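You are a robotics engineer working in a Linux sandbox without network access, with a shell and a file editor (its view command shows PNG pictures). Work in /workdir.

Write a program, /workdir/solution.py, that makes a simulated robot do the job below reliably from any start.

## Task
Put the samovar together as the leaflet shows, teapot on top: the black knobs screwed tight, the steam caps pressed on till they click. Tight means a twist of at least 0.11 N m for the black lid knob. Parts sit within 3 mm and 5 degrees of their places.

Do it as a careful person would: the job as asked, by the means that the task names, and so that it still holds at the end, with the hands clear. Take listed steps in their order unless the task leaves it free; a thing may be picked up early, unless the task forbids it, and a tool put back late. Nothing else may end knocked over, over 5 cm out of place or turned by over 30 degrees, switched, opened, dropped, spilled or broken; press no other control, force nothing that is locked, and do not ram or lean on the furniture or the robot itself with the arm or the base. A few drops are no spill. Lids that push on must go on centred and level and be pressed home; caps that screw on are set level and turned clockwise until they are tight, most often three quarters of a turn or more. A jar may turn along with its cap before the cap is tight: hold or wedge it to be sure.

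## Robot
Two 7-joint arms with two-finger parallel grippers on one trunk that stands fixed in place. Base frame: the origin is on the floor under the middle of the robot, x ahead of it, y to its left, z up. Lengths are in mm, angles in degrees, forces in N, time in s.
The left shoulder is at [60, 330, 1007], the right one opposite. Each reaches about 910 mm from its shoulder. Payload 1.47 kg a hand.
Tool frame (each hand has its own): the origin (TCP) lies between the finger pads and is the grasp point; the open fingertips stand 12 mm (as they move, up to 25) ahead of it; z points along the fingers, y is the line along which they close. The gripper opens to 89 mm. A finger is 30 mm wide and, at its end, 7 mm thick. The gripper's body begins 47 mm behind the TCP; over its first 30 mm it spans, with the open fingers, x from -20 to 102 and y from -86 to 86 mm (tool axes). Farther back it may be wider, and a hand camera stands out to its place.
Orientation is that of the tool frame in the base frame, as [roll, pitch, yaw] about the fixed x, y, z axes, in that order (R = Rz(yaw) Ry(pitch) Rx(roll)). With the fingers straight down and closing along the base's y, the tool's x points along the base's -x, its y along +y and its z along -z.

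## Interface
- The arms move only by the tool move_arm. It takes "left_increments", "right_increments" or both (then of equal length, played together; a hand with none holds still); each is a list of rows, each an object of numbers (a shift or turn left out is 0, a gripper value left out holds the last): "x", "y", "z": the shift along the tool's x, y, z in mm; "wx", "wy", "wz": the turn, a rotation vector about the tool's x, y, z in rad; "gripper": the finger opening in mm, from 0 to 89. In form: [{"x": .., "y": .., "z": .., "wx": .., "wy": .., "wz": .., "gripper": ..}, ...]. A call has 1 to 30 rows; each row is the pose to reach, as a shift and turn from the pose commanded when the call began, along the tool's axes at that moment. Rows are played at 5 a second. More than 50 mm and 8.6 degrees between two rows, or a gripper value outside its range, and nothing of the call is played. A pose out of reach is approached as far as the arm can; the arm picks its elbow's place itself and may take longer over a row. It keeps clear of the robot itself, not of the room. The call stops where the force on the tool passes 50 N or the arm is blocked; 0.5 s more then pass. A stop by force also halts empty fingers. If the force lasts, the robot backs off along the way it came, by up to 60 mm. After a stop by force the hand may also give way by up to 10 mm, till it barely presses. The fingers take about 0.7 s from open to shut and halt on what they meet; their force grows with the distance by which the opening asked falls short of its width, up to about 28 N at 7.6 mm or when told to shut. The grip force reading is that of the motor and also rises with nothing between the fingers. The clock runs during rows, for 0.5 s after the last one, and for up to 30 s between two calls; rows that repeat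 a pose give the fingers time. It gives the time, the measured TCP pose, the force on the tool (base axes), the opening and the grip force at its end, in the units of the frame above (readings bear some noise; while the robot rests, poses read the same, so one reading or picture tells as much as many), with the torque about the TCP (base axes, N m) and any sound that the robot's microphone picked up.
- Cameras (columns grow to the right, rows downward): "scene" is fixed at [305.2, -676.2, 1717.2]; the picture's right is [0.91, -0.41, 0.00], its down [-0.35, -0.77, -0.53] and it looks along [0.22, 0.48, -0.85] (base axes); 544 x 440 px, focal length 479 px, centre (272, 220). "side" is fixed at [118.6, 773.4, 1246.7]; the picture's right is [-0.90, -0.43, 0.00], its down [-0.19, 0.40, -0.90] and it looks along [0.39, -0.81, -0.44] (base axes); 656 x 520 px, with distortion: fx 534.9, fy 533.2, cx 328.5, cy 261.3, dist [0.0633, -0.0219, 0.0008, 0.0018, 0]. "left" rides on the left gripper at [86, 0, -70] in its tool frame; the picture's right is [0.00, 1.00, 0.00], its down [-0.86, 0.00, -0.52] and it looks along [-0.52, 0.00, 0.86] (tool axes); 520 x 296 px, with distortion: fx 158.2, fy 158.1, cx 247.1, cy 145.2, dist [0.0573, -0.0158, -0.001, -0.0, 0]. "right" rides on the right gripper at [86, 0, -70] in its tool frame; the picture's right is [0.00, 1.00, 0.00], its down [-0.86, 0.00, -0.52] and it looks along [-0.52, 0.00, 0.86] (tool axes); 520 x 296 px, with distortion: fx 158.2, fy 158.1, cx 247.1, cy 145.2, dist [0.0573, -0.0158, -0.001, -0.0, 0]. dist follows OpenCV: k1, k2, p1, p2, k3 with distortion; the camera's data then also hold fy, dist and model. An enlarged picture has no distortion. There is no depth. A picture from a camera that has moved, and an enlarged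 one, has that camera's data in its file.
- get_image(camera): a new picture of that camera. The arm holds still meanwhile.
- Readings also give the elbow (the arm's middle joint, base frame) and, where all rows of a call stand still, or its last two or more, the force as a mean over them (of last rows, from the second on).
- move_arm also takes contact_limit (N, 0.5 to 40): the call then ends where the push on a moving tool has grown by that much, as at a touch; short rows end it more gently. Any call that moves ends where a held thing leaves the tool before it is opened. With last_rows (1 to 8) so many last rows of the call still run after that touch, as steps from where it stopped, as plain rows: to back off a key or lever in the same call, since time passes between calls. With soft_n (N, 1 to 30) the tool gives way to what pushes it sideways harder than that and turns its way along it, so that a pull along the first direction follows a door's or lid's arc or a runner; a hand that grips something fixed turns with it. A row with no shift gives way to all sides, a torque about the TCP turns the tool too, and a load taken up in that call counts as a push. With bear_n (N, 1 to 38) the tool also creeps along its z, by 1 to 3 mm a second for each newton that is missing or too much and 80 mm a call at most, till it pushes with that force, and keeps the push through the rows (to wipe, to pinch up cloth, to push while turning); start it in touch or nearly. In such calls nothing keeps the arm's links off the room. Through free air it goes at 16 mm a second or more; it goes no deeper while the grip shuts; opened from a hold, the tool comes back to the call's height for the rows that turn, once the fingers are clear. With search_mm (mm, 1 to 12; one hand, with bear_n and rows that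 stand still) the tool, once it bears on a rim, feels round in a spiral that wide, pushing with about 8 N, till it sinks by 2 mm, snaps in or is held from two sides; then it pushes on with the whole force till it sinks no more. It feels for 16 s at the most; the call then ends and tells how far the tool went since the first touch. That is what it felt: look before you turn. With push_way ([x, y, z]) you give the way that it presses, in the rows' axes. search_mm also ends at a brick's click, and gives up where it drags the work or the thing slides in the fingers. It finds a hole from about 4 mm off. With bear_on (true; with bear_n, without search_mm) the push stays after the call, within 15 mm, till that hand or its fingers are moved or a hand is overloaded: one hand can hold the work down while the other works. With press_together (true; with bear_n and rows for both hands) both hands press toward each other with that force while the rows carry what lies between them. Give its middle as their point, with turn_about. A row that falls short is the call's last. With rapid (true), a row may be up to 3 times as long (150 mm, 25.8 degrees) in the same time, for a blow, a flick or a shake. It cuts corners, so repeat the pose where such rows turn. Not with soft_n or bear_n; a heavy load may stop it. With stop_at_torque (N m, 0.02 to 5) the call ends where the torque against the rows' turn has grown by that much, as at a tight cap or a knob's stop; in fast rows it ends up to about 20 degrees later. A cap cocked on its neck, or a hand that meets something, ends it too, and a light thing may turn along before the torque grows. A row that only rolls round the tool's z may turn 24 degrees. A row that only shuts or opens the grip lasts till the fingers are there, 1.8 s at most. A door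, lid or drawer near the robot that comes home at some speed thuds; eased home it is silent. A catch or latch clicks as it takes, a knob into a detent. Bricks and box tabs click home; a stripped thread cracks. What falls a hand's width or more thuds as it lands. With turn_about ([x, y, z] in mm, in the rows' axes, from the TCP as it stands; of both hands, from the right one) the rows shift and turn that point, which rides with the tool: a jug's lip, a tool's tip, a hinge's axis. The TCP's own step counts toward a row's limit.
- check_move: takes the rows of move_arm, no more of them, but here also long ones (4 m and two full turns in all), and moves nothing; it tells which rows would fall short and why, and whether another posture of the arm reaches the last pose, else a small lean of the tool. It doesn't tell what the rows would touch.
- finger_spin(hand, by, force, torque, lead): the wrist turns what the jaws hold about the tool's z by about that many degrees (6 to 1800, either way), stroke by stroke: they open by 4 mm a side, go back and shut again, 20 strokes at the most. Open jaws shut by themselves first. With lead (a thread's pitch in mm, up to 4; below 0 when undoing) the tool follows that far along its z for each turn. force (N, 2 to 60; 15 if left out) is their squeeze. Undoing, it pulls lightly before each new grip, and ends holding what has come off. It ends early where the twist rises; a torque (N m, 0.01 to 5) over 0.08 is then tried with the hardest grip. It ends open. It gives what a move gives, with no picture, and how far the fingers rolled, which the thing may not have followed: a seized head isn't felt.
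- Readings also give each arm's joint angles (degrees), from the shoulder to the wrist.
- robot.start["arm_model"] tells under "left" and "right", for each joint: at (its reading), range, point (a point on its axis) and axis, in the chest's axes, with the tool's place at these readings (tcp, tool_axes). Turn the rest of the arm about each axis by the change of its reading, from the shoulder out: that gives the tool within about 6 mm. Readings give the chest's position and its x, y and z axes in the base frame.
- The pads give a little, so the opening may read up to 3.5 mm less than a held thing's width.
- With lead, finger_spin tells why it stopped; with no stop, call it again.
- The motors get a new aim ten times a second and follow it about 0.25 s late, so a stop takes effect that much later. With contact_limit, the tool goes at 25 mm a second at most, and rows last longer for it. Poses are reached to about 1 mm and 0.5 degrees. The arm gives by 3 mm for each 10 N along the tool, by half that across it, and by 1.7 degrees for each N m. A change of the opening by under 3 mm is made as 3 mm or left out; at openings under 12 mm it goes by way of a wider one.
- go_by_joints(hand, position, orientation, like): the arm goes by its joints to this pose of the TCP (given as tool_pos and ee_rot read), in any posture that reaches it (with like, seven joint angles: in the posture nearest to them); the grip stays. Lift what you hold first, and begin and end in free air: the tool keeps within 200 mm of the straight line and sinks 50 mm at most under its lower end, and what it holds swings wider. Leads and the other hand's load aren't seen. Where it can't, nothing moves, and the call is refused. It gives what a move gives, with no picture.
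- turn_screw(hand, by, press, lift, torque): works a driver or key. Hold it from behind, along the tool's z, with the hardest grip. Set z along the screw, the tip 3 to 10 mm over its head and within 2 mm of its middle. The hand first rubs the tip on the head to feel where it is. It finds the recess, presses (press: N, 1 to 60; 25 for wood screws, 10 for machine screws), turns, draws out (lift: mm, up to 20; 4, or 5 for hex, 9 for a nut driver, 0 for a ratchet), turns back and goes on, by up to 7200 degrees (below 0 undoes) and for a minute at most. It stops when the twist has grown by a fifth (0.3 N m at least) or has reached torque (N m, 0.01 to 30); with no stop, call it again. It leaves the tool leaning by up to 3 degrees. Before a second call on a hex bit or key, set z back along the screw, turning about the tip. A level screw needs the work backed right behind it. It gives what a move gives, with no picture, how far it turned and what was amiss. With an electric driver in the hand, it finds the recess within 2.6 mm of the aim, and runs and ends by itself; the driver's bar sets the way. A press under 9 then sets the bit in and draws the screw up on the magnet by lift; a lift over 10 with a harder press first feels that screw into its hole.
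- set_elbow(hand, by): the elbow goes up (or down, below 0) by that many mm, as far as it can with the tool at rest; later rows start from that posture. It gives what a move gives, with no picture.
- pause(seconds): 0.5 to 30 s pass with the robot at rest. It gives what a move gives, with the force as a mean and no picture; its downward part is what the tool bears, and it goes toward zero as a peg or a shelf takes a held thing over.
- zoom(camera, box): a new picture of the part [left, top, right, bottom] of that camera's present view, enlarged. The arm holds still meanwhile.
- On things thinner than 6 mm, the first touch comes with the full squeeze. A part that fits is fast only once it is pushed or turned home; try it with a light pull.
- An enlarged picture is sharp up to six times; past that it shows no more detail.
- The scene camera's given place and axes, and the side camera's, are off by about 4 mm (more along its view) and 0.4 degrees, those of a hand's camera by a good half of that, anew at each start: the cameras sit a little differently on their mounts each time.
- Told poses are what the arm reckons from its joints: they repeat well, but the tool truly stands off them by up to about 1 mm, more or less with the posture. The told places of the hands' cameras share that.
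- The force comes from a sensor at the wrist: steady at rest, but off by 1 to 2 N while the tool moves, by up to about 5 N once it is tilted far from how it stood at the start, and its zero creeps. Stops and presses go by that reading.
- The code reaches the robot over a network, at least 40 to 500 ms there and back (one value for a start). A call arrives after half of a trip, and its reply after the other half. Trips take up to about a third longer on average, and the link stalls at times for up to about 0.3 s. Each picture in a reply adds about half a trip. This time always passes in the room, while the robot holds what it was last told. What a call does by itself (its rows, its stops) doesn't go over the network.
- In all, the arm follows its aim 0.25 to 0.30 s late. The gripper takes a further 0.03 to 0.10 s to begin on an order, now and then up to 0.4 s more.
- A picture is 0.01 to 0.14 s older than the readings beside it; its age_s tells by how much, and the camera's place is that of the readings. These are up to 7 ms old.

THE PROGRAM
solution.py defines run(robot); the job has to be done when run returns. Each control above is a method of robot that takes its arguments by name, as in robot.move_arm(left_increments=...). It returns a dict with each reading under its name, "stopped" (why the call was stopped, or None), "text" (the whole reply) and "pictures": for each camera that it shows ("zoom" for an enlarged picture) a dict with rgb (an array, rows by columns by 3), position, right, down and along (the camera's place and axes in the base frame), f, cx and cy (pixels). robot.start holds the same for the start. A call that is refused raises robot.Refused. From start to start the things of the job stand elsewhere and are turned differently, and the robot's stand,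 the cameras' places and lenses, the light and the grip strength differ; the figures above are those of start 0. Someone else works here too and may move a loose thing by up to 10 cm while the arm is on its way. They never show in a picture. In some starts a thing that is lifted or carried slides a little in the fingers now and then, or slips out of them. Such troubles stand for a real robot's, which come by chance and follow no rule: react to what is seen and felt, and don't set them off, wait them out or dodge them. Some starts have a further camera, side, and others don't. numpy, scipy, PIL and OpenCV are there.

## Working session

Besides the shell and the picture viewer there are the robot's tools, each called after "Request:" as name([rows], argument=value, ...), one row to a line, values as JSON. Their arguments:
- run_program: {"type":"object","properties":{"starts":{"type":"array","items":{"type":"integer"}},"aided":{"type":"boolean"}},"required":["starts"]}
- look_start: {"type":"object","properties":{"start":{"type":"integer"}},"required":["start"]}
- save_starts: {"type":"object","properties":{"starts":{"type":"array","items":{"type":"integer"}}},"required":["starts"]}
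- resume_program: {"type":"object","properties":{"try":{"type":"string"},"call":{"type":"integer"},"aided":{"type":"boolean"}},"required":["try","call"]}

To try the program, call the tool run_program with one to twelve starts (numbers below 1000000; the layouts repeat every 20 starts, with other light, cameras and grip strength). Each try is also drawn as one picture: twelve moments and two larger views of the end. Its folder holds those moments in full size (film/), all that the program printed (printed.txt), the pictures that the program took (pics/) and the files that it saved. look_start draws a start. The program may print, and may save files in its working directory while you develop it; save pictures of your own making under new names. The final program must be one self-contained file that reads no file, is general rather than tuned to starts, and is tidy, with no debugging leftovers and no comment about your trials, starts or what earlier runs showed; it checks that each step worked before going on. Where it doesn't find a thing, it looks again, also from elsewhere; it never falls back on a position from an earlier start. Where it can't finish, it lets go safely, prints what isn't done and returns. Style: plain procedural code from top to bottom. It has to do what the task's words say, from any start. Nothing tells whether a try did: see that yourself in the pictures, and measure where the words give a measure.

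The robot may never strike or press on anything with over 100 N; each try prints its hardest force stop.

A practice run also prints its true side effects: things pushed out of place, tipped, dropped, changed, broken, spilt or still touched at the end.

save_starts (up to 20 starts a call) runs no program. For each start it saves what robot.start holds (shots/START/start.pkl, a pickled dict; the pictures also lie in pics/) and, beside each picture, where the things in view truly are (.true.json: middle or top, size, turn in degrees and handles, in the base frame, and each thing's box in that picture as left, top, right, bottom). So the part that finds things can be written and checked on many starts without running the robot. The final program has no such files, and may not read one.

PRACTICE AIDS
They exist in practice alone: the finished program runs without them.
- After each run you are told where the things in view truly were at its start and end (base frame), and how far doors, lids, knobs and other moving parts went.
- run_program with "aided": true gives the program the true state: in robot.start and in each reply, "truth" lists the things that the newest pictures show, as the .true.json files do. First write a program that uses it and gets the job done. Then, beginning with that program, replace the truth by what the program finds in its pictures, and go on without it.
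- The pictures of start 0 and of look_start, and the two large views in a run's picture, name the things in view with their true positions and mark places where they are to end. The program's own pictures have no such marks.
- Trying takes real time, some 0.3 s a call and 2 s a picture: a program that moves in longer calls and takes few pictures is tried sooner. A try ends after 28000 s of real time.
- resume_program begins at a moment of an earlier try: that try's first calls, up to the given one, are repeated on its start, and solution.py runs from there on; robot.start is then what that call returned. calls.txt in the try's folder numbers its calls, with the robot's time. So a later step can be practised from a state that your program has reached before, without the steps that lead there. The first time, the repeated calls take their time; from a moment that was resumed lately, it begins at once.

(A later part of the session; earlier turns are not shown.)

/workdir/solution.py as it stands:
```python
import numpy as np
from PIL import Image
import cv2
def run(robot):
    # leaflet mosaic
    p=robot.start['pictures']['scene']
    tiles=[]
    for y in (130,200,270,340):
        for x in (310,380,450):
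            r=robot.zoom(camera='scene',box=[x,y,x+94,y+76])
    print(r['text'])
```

```bash
cd /workdir; cat > t_leaf.py <<'EOF'
import json, numpy as np, cv2, glob
from PIL import Image
# rectify leaflet from the zoom tiles
d='runs/003_start5/pics/'
big=np.zeros((440*6,544*6,3),np.float32); W=np.zeros((440*6,544*6,1),np.float32)
s=json.load(open(d+'000_scene.json'))
for f in sorted(glob.glob(d+'*zoom.png')):
    j=json.load(open(f[:-3]+'json')); im=np.array(Image.open(f).convert('RGB')).astype(np.float32)
    k=s['f']*6/j['f']
    M=np.array([[k,0,s['cx']*6-k*j['cx']],[0,k,s['cy']*6-k*j['cy']]])
    big+=cv2.warpAffine(im,M,(544*6,440*6)); W+=cv2.warpAffine(np.ones(im.shape[:2],np.float32),M,(544*6,440*6))[...,None]
big=(big/np.maximum(W,1e-3)).clip(0,255).astype(np.uint8)
Image.fromarray(big[700:,1800:]).save('pics/leafraw.png')
EOF
python3 t_leaf.py
```

```text
(no output)
```

View /workdir/pics/leafraw.png

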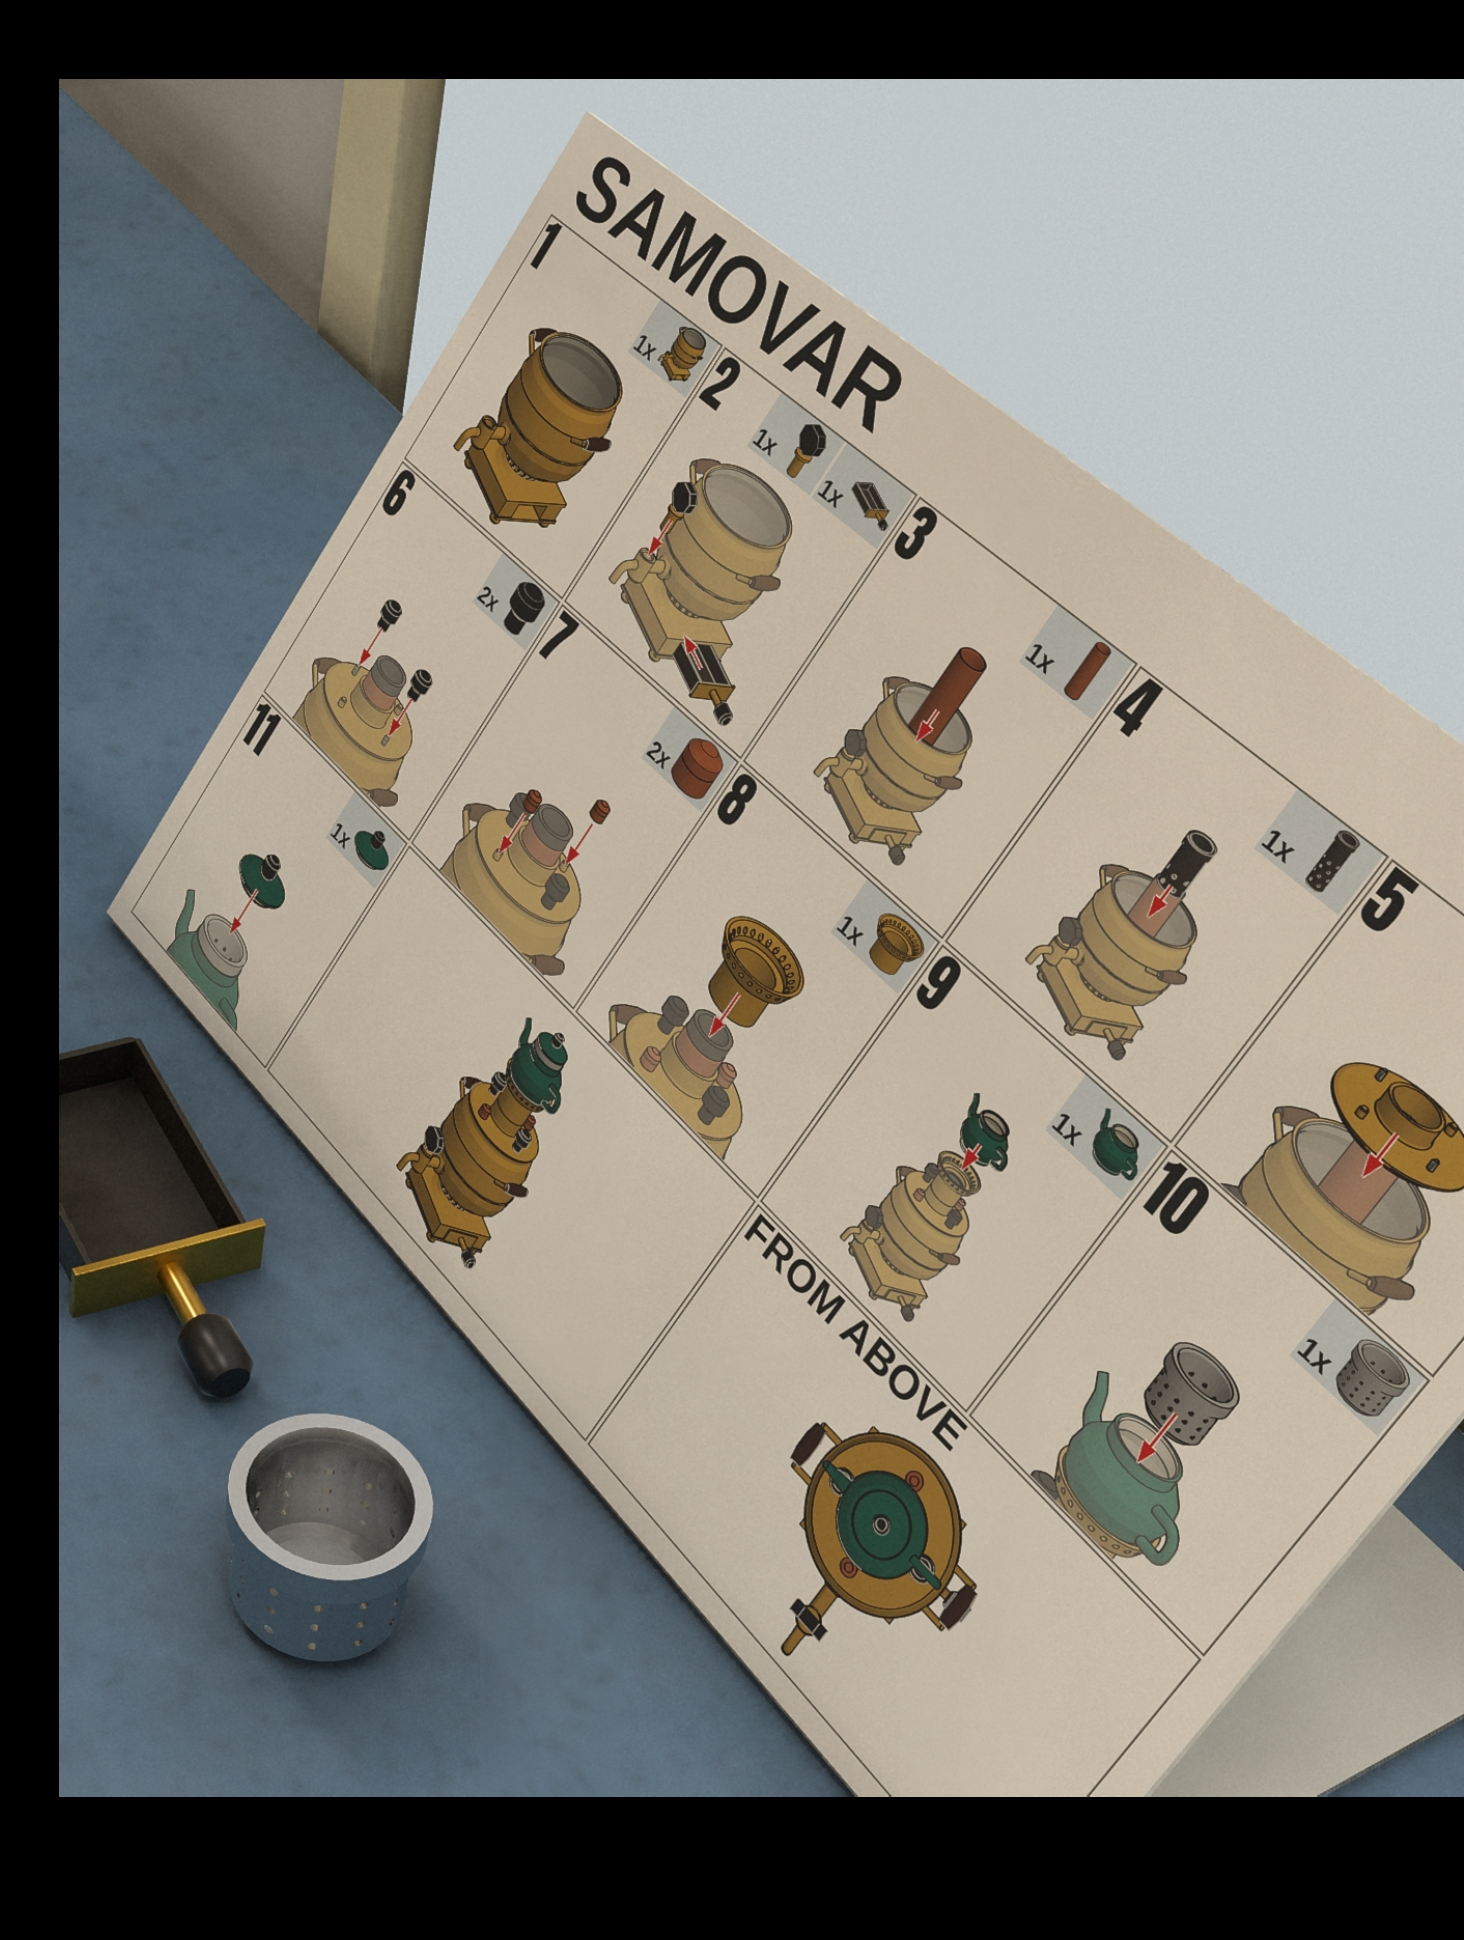

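```bash
mkdir -p /workdir/dev && cd /workdir; cat > dev/base.py <<'EOF'
import numpy as np, cv2, pickle, time
from scipy.spatial.transform import Rotation as Rot
np.set_printoptions(precision=2, suppress=True, linewidth=160)
class S: pass
G=S()
def setup(robot):
    G.robot=robot; G.last=robot.start; G.log=[]
def note(r):
    if 'left_tool_pos' in r: G.last=r
    return r
def pose(h,r=None):
    r=r or G.last
    return np.array(r[h+'_tool_pos'],float), Rot.from_euler('xyz',r[h+'_ee_rot'],degrees=True).as_matrix()
def down(az,tilt=0.):
    a=np.radians(az); x=np.array([np.cos(a),np.sin(a),0]); z=np.array([0,0,-1.]); y=np.cross(z,x)
    return np.column_stack([x,y,z])@Rot.from_rotvec([0,np.radians(tilt),0]).as_matrix()
def rows_to(p0,R0,wps,step=40.,ang=8.,grip=None):
    out=[]; p,R=p0,R0
    for p1,R1 in wps:
        p1=np.array(p1,float)
        w=Rot.from_matrix(R.T@R1).as_rotvec()
        n=max(1,int(np.ceil(max(np.linalg.norm(p1-p)/step,np.degrees(np.linalg.norm(w))/ang))))
        for i in range(1,n+1):
            out.append((p+(p1-p)*i/n,R@Rot.from_rotvec(w*i/n).as_matrix()))
        p,R=p1,R1
    return out
def rel(p0,R0,p,R,grip=None):
    d=R0.T@(p-p0); w=Rot.from_matrix(R0.T@R).as_rotvec()
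    r=dict(zip(('x','y','z','wx','wy','wz'),map(float,(*d,*w))))
    if grip is not None: r['gripper']=float(grip)
    return r
def go(h,*wps,step=40.,ang=8.,grip=None,**kw):
    p0,R0=pose(h)
    path=rows_to(p0,R0,wps,step,ang)
    while path:
        p0,R0=pose(h); part,path=path[:20],path[20:]
        r=note(G.robot.move_arm(**{h+'_increments':[rel(p0,R0,p,R,grip) for p,R in part]},**kw))
        if r['stopped']: print('STOP',h,r['stopped']); break
    p,R=pose(h)
    print('go',h,'t',r['time_s'],p,'err',p-np.array(wps[-1][0]),np.degrees(Rot.from_matrix(R@wps[-1][1].T).as_rotvec()),'F',r[h+'_contact_force'],'open',r[h+'_opening'],'j',r[h+'_joint angles'])
    return r
def grip(h,w,n=1):
    r=note(G.robot.move_arm(**{h+'_increments':[{'gripper':float(w)}]*n}))
    print('grip',h,w,r[h+'_opening'],r[h+'_grip_force'],r[h+'_contact_force'],r['stopped'])
    return r
def proj(c,P):
    P=np.atleast_2d(P)-c['position']
    x,y,z=P@c['right'],P@c['down'],P@c['along']
    x,y=x/z,y/z
    if c.get('dist') is not None:
        k1,k2,p1,p2,k3=c['dist']; r2=x*x+y*y; k=1+k1*r2+k2*r2*r2+k3*r2**3
        x,y=x*k+2*p1*x*y+p2*(r2+2*x*x),y*k+p1*(r2+2*y*y)+2*p2*x*y
    return np.stack([c['cx']+c['f']*x,c['cy']+c.get('fy',c['f'])*y],1),z
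def cam_now(name):
    c0=G.robot.start['pictures'].get(name) or G.cams[name]
    if name not in('left','right'): return c0
    p,R=pose(name); c=dict(c0)
    s,k=0.5176,0.8556
    c['position']=p+R@[86,0,-70]; c['right']=R@[0,1,0]; c['down']=R@[-k,0,-s]; c['along']=R@[-s,0,k]
    return c
def zoom_at(name,P,rad):
    c=cam_now(name); (uv,),(z,)=proj(c,P); H,W=c['rgb'].shape[:2]
    hh=max(rad*c['f']/z,H/12); hw=hh*W/H
    u=np.clip(uv[0],hw,W-hw); v=np.clip(uv[1],hh,H-hh)
    r=G.robot.zoom(camera=name,box=[int(round(x)) for x in (u-hw,v-hh,u+hw,v+hh)])
    G.zr=r
    return r['pictures']['zoom']
def truth(name,r=None):
    return [t for t in (r or G.robot.start)['truth'] if t['name']==name]
def view_pose(P,az,dist,tilt=0.):
    R=down(az,tilt); along=R@[-0.5176,0,0.8556]
    a=R@Rot.from_rotvec([0,np.radians(-10),0]).as_matrix()@[-0.5176,0,0.8556]
    b=R@Rot.from_rotvec([0,np.radians(15),0]).as_matrix()@[-0.5176,0,0.8556]
    cam=np.array(P)-dist*b
    return cam-R@[86,0,-70],R
EOF
cat > dev/e1.py <<'EOF'
def run(robot):
    setup(robot)
    print(robot.start['truth'])
    B=np.array([458+11.,-60,915])
    r=go('right',([330,-400,1150],down(180)))
    print(r['text']); print(r.keys(), r['pictures'].keys())
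    r=go('left',([480,-60,1080],down(180)))
    zoom_at('left',B+[0,0,-60],110)
    r=go('left',([555,-60,1030],down(180)))
    zoom_at('left',B+[0,0,-60],90)
    zoom_at('left',B+[0,0,-120],40)
    r=robot.get_image(camera='left'); print(r['text'], r.keys())
    zoom_at('side',[555,-60,1130],180)
    zoom_at('scene',[555,-60,1130],180)
    r=go('left',([445,-60,970],down(180)))
    zoom_at('left',[360,-60,820],40)
    for n,dist in (('brass samovar lid',230),('brass teapot crown',220),('copper fire tube',250),('black lid knob',200),('charcoal basket',230)):
        P=np.array(truth(n)[0]['centre'])
        p,R=view_pose(P,270,dist)
        q=pose('left')[0]
        go('left',([q[0],q[1],1000],pose('left')[1]),([p[0],p[1],1000],R),(p,R))
        zoom_at('left',P,max(truth(n)[0]['size'])*0.55)
EOF
cat dev/base.py dev/e1.py > solution.py
```

```text
(no output)
```

Request:
run_program(starts=[3], aided=true)

```text
start 3: the program ran to its end; ended at 24 s after 21 calls; force stops 0; side effects: none; picture: runs/004_start3/film.png
truly, at the start (base frame, mm): ash pan middle [480.0, -336.0, 749.0], turned 170.0 degrees; samovar tap plug middle [502.0, -451.0, 769.0], turned 29.0 degrees; copper fire tube middle [525.0, 389.0, 812.0], turned -17.0 degrees; charcoal basket middle [669.0, 134.0, 796.0], turned 70.0 degrees; brass samovar lid middle [356.0, 197.0, 755.0], turned -88.0 degrees; brass teapot crown middle [621.0, 290.0, 765.0], turned 11.0 degrees; green teapot middle [306.0, -420.0, 771.0], turned 40.0 degrees; tea strainer middle [441.0, -520.0, 762.0], turned -7.0 degrees; green teapot lid middle [299.0, -101.0, 755.0], turned -2.0 degrees; black lid knob middle [664.0, 64.0, 753.0], turned -133.0 degrees; black lid knob middle [573.0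, 194.0, 753.0], turned 113.0 degrees; copper steam cap middle [601.0, 365.0, 748.0], turned -99.0 degrees; copper steam cap middle [272.0, 35.0, 748.0], turned 14.0 degrees; brass samovar boiler middle [458.0, -60.0, 827.0], turned -90.0 degrees; samovar leaflet middle [694.0, -390.0, 873.0], turned -90.0 degrees
truly, at the end (base frame, mm): ash pan middle [480.0, -336.0, 749.0], turned 170.0 degrees; samovar tap plug middle [502.0, -451.0, 769.0], turned 29.0 degrees; copper fire tube middle [525.0, 389.0, 812.0], turned -17.0 degrees; charcoal basket middle [669.0, 134.0, 796.0], turned 70.0 degrees; brass samovar lid middle [356.0, 197.0, 755.0], turned -88.0 degrees; brass teapot crown middle [621.0, 290.0, 765.0], turned 11.0 degrees; green teapot middle [306.0, -420.0, 771.0], turned 40.0 degrees; tea strainer middle [441.0, -520.0, 762.0], turned -7.0 degrees; green teapot lid middle [299.0, -101.0, 755.0], turned -2.0 degrees; black lid knob middle [664.0, 64.0, 753.0], turned -133.0 degrees; black lid knob middle [573.0, 194.0, 753.0], turned 113.0 degrees; copper steam cap middle [601.0, 365.0, 748.0], turned -99.0 degrees; copper steam cap middle [272.0, 35.0, 748.0], turned 14.0 degrees; brass samovar boiler middle [458.0, -60.0, 827.0], turned -90.0 degrees
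16.1, -26.8, 107.7, -158.6]
time_s: 1.5
left_tool_pos: [383.2, 81.6, 1066.7]
left_ee_rot: [180.0, 0.0, 180.0]
left_contact_force: [0.1, 0.0, 0.1]
left_torque: [0.01, 0.02, 0.0]
left_opening: 89.0
left_grip_force: 0.1
left_joint angles: [37.7, -13.9, -0.1, 115.1, 0.0, 78.8, -142.4]
left_elbow: [44.9, 342.0, 1304.0]
right_tool_pos: [330.0, -400.0, 1149.3]
right_ee_rot: [179.9, 0.2, -179.9]
right_contact_force: [0.0, 0.1, 0.1]
right_torque: [0.0, 0.0, -0.01]
right_opening: 89.0
right_grip_force: 0.1
right_joint angles: [52.8, -51.1, -33.5, 116.1, -26.8, 107.7, -158.6]
right_elbow: [-37.9, -506.9, 1224.8]
right joints allow a turn about the tool's z of: [360.0, -70.0]
chest position: [-0.0, -0.0, 1007.0]
chest axes: [[1.0, -0.0001, -0.0001], [0.0001, 1.0, -0.0001], [0.0001, 0.0001, 1.0]]
dict_keys(['stopped', 'text', 'time_s', 'left_tool_pos', 'left_ee_rot', 'left_contact_force', 'left_torque', 'left_opening', 'left_grip_force', 'left_joint angles', 'left_elbow', 'right_tool_pos', 'right_ee_rot', 'right_contact_force', 'right_torque', 'right_opening', 'right_grip_force', 'right_joint angles', 'right_elbow', "right joints allow a turn about the tool's z of", 'chest position', 'chest axes', 'truth', 'pictures']) dict_keys([])
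go left t 3.1 [ 479.6  -60.8 1080.6] err [-0.4 -0.8  0.6] [ 0. -0.  0.] F [-0.1, 0.2, 0.2] open 89.0 j [40.3, 20.7, 3.6, 71.5, -1.3, 87.9, -136.3]
go left t 4.6 [ 554.9  -59.3 1030.5] err [-0.1  0.7  0.5] [-0.1  0.   0. ] F [0.0, 0.2, 0.4] open 89.0 j [36.4, 34.0, 2.9, 59.6, -1.5, 86.5, -141.1]
taken dict_keys(['stopped', 'text', 'taken', 'truth', 'pictures'])
go left t 7.1 [445.1 -59.1 968.8] err [ 0.1  0.9 -1.2] [ 0.  -0.1  0. ] F [0.4, 0.1, 0.1] open 89.0 j [39.9, 14.8, 6.1, 98.1, -1.8, 67.2, -133.4]
go left t 11.2 [356.1 218.6 907.3] err [ 0.1  -0.34  1.41] [0.2 0.3 0.2] F [0.1, 0.2, 0.2] open 89.0 j [25.1, -25.9, -4.3, 151.9, -2.4, 54.3, -67.2]
go left t 14.8 [621.9 313.6 906.2] err [ 0.9  -1.13 -0.09] [ 0.  -0.1  0. ] F [0.0, 0.2, 0.1] open 89.0 j [14.5, 21.2, -14.7, 100.3, 6.1, 59.2, -92.4]
go left t 17.3 [524.5 406.3 981.6] err [-0.5   0.93 -0.5 ] [ 0.  -0.1  0.1] F [0.1, 0.2, 0.1] open 89.0 j [9.2, -0.4, -18.5, 114.9, -0.1, 65.4, -99.2]
go left t 21.0 [662.   92.7 875.9] err [-2.   -1.6   0.82] [ 0.   0.  -0.3] F [-0.2, 0.1, 0.2] open 89.0 j [26.6, 40.1, -7.4, 75.3, 5.2, 64.9, -71.5]
go left t 23.5 [669.4 156.3 946.7] err [ 0.4   0.36 -0.19] [ 0.   0.  -0.3] F [0.0, -0.1, 0.2] open 89.0 j [22.1, 34.3, -9.1, 73.1, 5.3, 73.0, -77.2]
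```

```bash
cd /workdir; cat > dev/mont.py <<'EOF'
import sys, glob
from PIL import Image, ImageDraw
def mont(files,out,cols=3,scale=1.0):
    ims=[Image.open(f).convert('RGB') for f in files]
    ims=[i.resize((int(i.width*scale),int(i.height*scale)),Image.LANCZOS) for i in ims]
    w=max(i.width for i in ims); rows=[ims[k:k+cols] for k in range(0,len(ims),cols)]
    H=sum(max(i.height for i in r) for r in rows)
    M=Image.new('RGB',(w*min(cols,len(ims)),H)); y=0; k=0
    for r in rows:
        for c,i in enumerate(r):
            M.paste(i,(c*w,y)); ImageDraw.Draw(M).text((c*w+3,y+2),files[k].split('/')[-1][:-4],fill=(255,255,0)); k+=1
        y+=max(i.height for i in r)
    M.save(out)
if __name__=='__main__':
    out,cols,scale=sys.argv[1],int(sys.argv[2]),float(sys.argv[3])
    mont(sys.argv[4:],out,cols,scale)
EOF
ls runs/004_start3/pics/*.png; python3 dev/mont.py pics/m.png 3 1.2 $(ls runs/004_start3/pics/*.png | grep -v 000_)
```

```text
runs/004_start3/pics/000_left.png
runs/004_start3/pics/000_right.png
runs/004_start3/pics/000_scene.png
runs/004_start3/pics/000_side.png
runs/004_start3/pics/003_zoom.png
runs/004_start3/pics/005_zoom.png
runs/004_start3/pics/006_zoom.png
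runs/004_start3/pics/007_left.png
runs/004_start3/pics/009_zoom.png
runs/004_start3/pics/010_zoom.png
runs/004_start3/pics/012_zoom.png
runs/004_start3/pics/015_zoom.png
runs/004_start3/pics/017_zoom.png
runs/004_start3/pics/020_zoom.png
runs/004_start3/pics/022_zoom.png
runs/004_start3/pics/025_zoom.png
```

View /workdir/pics/m.png

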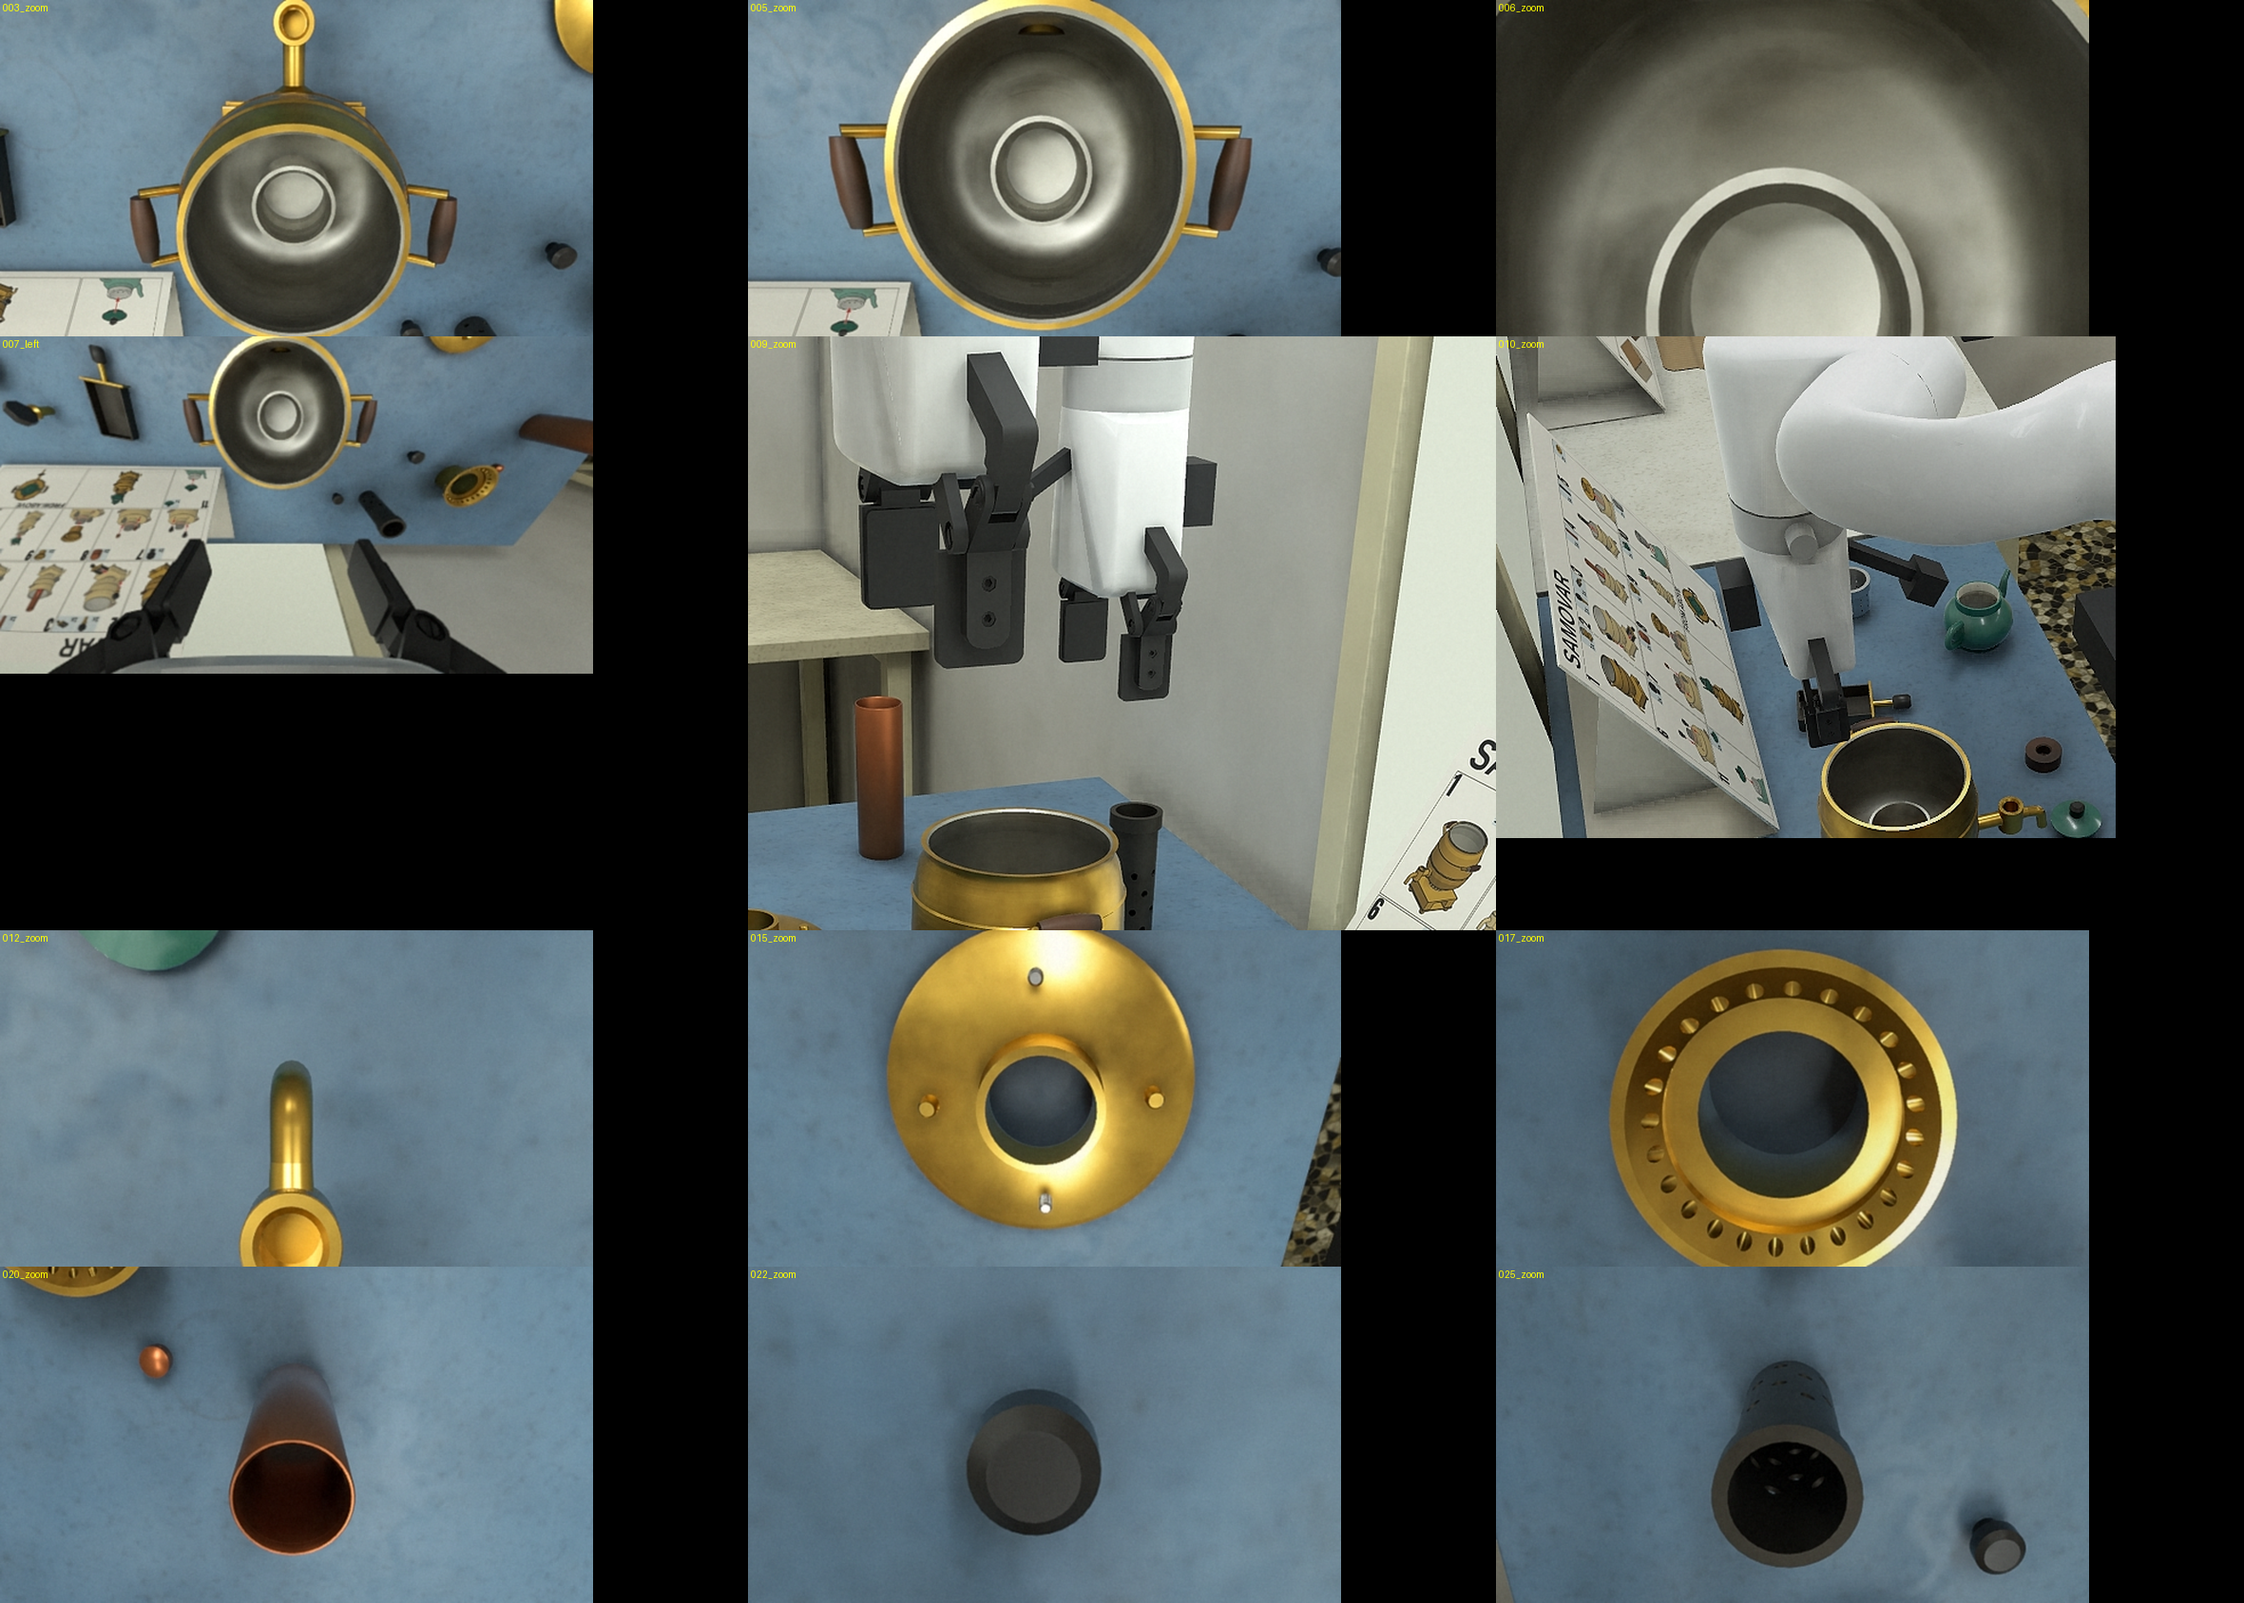

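```bash
cd /workdir; cat > dev/e2.py <<'EOF'
def run(robot):
    setup(robot)
    r=go('right',([330,-400,1150],down(180)))
    h='left'
    r=go('left',([400,360,900],down(270)))
    p0,R0=pose(h); cum=np.zeros(3)
    for d in [(0,0,0),(0,0,0),(.3,0,0),(.3,0,0),(.3,0,0),(.3,0,0),(0,.5,0),(0,.5,0),(0,-.5,0),(0,-.5,0),(0,0,.5),(0,0,.5),(2,0,0),(-2,0,0),(0,0,10),(0,0,10),(0,0,10),(0,0,-30),(0,0,30),(0,0,-30),(20,0,0),(-20,0,0),(0,20,0),(0,-20,0),(0,0,0),(0,0,0)]:
        r=note(robot.move_arm(left_increments=[dict(x=d[0],y=d[1],z=d[2])])); cum+=d
        p,R=pose(h)
        print(d,'meas',R0.T@(p-p0),'err',R0.T@(p-p0)-cum,np.degrees(Rot.from_matrix(R0.T@R).as_rotvec()),r['left_contact_force'],r['time_s'])
        r=note(robot.pause(seconds=0.5)); p,R=pose(h); print('      after pause',R0.T@(p-p0)-cum)
    for w in (89,70,50,30,15,0):
        go(h,([400,360,790],down(270)),grip=w)
        grip(h,w)
        r=note(robot.move_arm(left_increments=[dict(z=5*i) for i in range(1,11)],contact_limit=2))
        print(w,r['stopped'],r['left_tool_pos'],r['left_contact_force'],r['left_opening'],r['time_s'])
        r=note(robot.pause(seconds=0.5)); print(r['left_tool_pos'],r['left_contact_force'])
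        go(h,([400,360,790],down(270)))
        zoom_at('left',pose(h)[0],45)
    print(r['text'])
EOF
cat dev/base.py dev/e2.py > solution.py
```

```text
(no output)
```

Request:
run_program(starts=[3], aided=true)

```text
start 3: the program ran to its end; ended at 96 s after 90 calls; force stops 0; side effects: none; picture: runs/005_start3/film.png
truly, at the start (base frame, mm): ash pan middle [480.0, -336.0, 749.0], turned 170.0 degrees; samovar tap plug middle [502.0, -451.0, 769.0], turned 29.0 degrees; copper fire tube middle [525.0, 389.0, 812.0], turned -17.0 degrees; charcoal basket middle [669.0, 134.0, 796.0], turned 70.0 degrees; brass samovar lid middle [356.0, 197.0, 755.0], turned -88.0 degrees; brass teapot crown middle [621.0, 290.0, 765.0], turned 11.0 degrees; green teapot middle [306.0, -420.0, 771.0], turned 40.0 degrees; tea strainer middle [441.0, -520.0, 762.0], turned -7.0 degrees; green teapot lid middle [299.0, -101.0, 755.0], turned -2.0 degrees; black lid knob middle [664.0, 64.0, 753.0], turned -133.0 degrees; black lid knob middle [573.0, 194.0, 753.0], turned 113.0 degrees; copper steam cap middle [601.0, 365.0, 748.0], turned -99.0 degrees; copper steam cap middle [272.0, 35.0, 748.0], turned 14.0 degrees; brass samovar boiler middle [458.0, -60.0, 827.0], turned -90.0 degrees; samovar leaflet middle [694.0, -390.0, 873.0], turned -90.0 degrees
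truly, at the end (base frame, mm): ash pan middle [480.0, -336.0, 749.0], turned 170.0 degrees; samovar tap plug middle [502.0, -451.0, 769.0], turned 29.0 degrees; copper fire tube middle [525.0, 389.0, 812.0], turned -17.0 degrees; charcoal basket middle [669.0, 134.0, 796.0], turned 70.0 degrees; brass samovar lid middle [356.0, 197.0, 755.0], turned -88.0 degrees; brass teapot crown middle [621.0, 290.0, 765.0], turned 11.0 degrees; green teapot middle [306.0, -420.0, 771.0], turned 40.0 degrees; tea strainer middle [441.0, -520.0, 762.0], turned -7.0 degrees; green teapot lid middle [299.0, -101.0, 755.0], turned -2.0 degrees; black lid knob middle [664.0, 64.0, 753.0], turned -133.0 degrees; black lid knob middle [573.0, 194.0, 753.0], turned 113.0 degrees; copper steam cap middle [601.0, 365.0, 748.0], turned -99.0 degrees; copper steam cap middle [272.0, 35.0, 748.0], turned 14.0 degrees; brass samovar boiler middle [458.0, -60.0, 827.0], turned -90.0 degrees
0.4 -0.2  0.1] [-0.   0.   0.2] F [0.3, -0.1, -0.1] open 30.1 j [9.9, -3.4, -15.2, 155.2, -1.9, 28.1, -93.3]
grip left 30 30.1 0.1 [0.4, 0.0, -0.1] None
30 stopped in row 7 (left hand): the force on the tool changed by as much as was asked; the commanded pose now lies on the row's line, as far along as the tool got [400.4, 360.4, 765.2] [0.5, -0.5, 1.2] 30.1 80.6
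[400.3, 360.4, 765.2] [0.0, 0.1, 0.2]
go left t 82.7 [399.5 359.9 790. ] err [-0.5 -0.1  0. ] [-0.  -0.1 -0.3] F [0.3, 0.2, -0.2] open 30.1 j [9.7, -3.6, -15.1, 155.4, -2.0, 27.9, -93.8]
go left t 84.3 [400.2 359.9 789.8] err [ 0.2 -0.1 -0.2] [-0.5  0.1  0.2] F [0.3, 0.3, 0.2] open 14.7 j [9.8, -3.3, -15.3, 155.1, -0.9, 28.2, -94.4]
grip left 15 14.7 0.0 [0.3, 0.4, 0.1] None
15 stopped in row 7 (left hand): the force on the tool changed by as much as was asked; the commanded pose now lies on the row's line, as far along as the tool got [400.0, 360.1, 765.6] [0.2, 0.0, 1.1] 14.7 87.2
[399.9, 360.1, 765.6] [0.1, -0.2, 0.5]
go left t 89.3 [400.1 359.7 789.9] err [ 0.1 -0.3 -0.1] [ 0.1 -0.1 -0. ] F [0.2, -0.2, -0.2] open 14.7 j [9.9, -3.4, -15.2, 155.3, -2.0, 27.9, -93.5]
go left t 91.0 [399.8 359.7 789.9] err [-0.2 -0.3 -0.1] [ 0.1 -0.1 -0.3] F [0.2, 0.1, -0.2] open 0.0 j [9.9, -3.4, -15.2, 155.3, -2.0, 27.9, -93.8]
grip left 0 0.0 22.6 [0.1, 0.0, -0.1] None
0 stopped in row 7 (left hand): the force on the tool changed by as much as was asked; the commanded pose now lies on the row's line, as far along as the tool got [399.9, 359.8, 764.5] [0.0, 0.2, 1.5] 0.0 93.9
[399.9, 359.9, 764.5] [0.0, -0.1, 0.6]
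go left t 95.9 [399.6 360.  790.1] err [-0.4  0.   0.1] [ 0.1 -0.2  0.2] F [0.1, 0.0, 0.1] open 0.0 j [9.8, -3.5, -15.2, 155.4, -2.1, 27.9, -93.2]
time_s: 95.0
left_tool_pos: [399.9, 359.9, 764.5]
left_ee_rot: [-179.9, 0.1, -90.3]
left_contact_force: [0.0, -0.1, 0.6]
left_mean force: [-0.02, -0.07, 0.65]
left_torque: [-0.04, 0.0, 0.0]
left_opening: 0.0
left_grip_force: 23.0
left_joint angles: [10.1, 2.0, -14.9, 155.6, 1.2, 22.3, -96.2]
left_elbow: [121.8, 333.1, 1298.1]
right_tool_pos: [329.8, -400.4, 1150.1]
right_ee_rot: [180.0, -0.1, -179.9]
right_contact_force: [-0.1, -0.1, -0.1]
right_mean force: [-0.14, -0.08, -0.1]
right_torque: [0.03, -0.01, -0.01]
right_opening: 89.0
right_grip_force: 0.1
right_joint angles: [52.9, -50.8, -33.5, 115.8, -26.7, 107.9, -158.7]
right_elbow: [-37.0, -507.1, 1225.9]
chest position: [-0.0, -0.1, 1007.0]
chest axes: [[1.0, 0.0, 0.0], [0.0, 1.0, 0.0], [0.0, 0.0, 1.0]]
```

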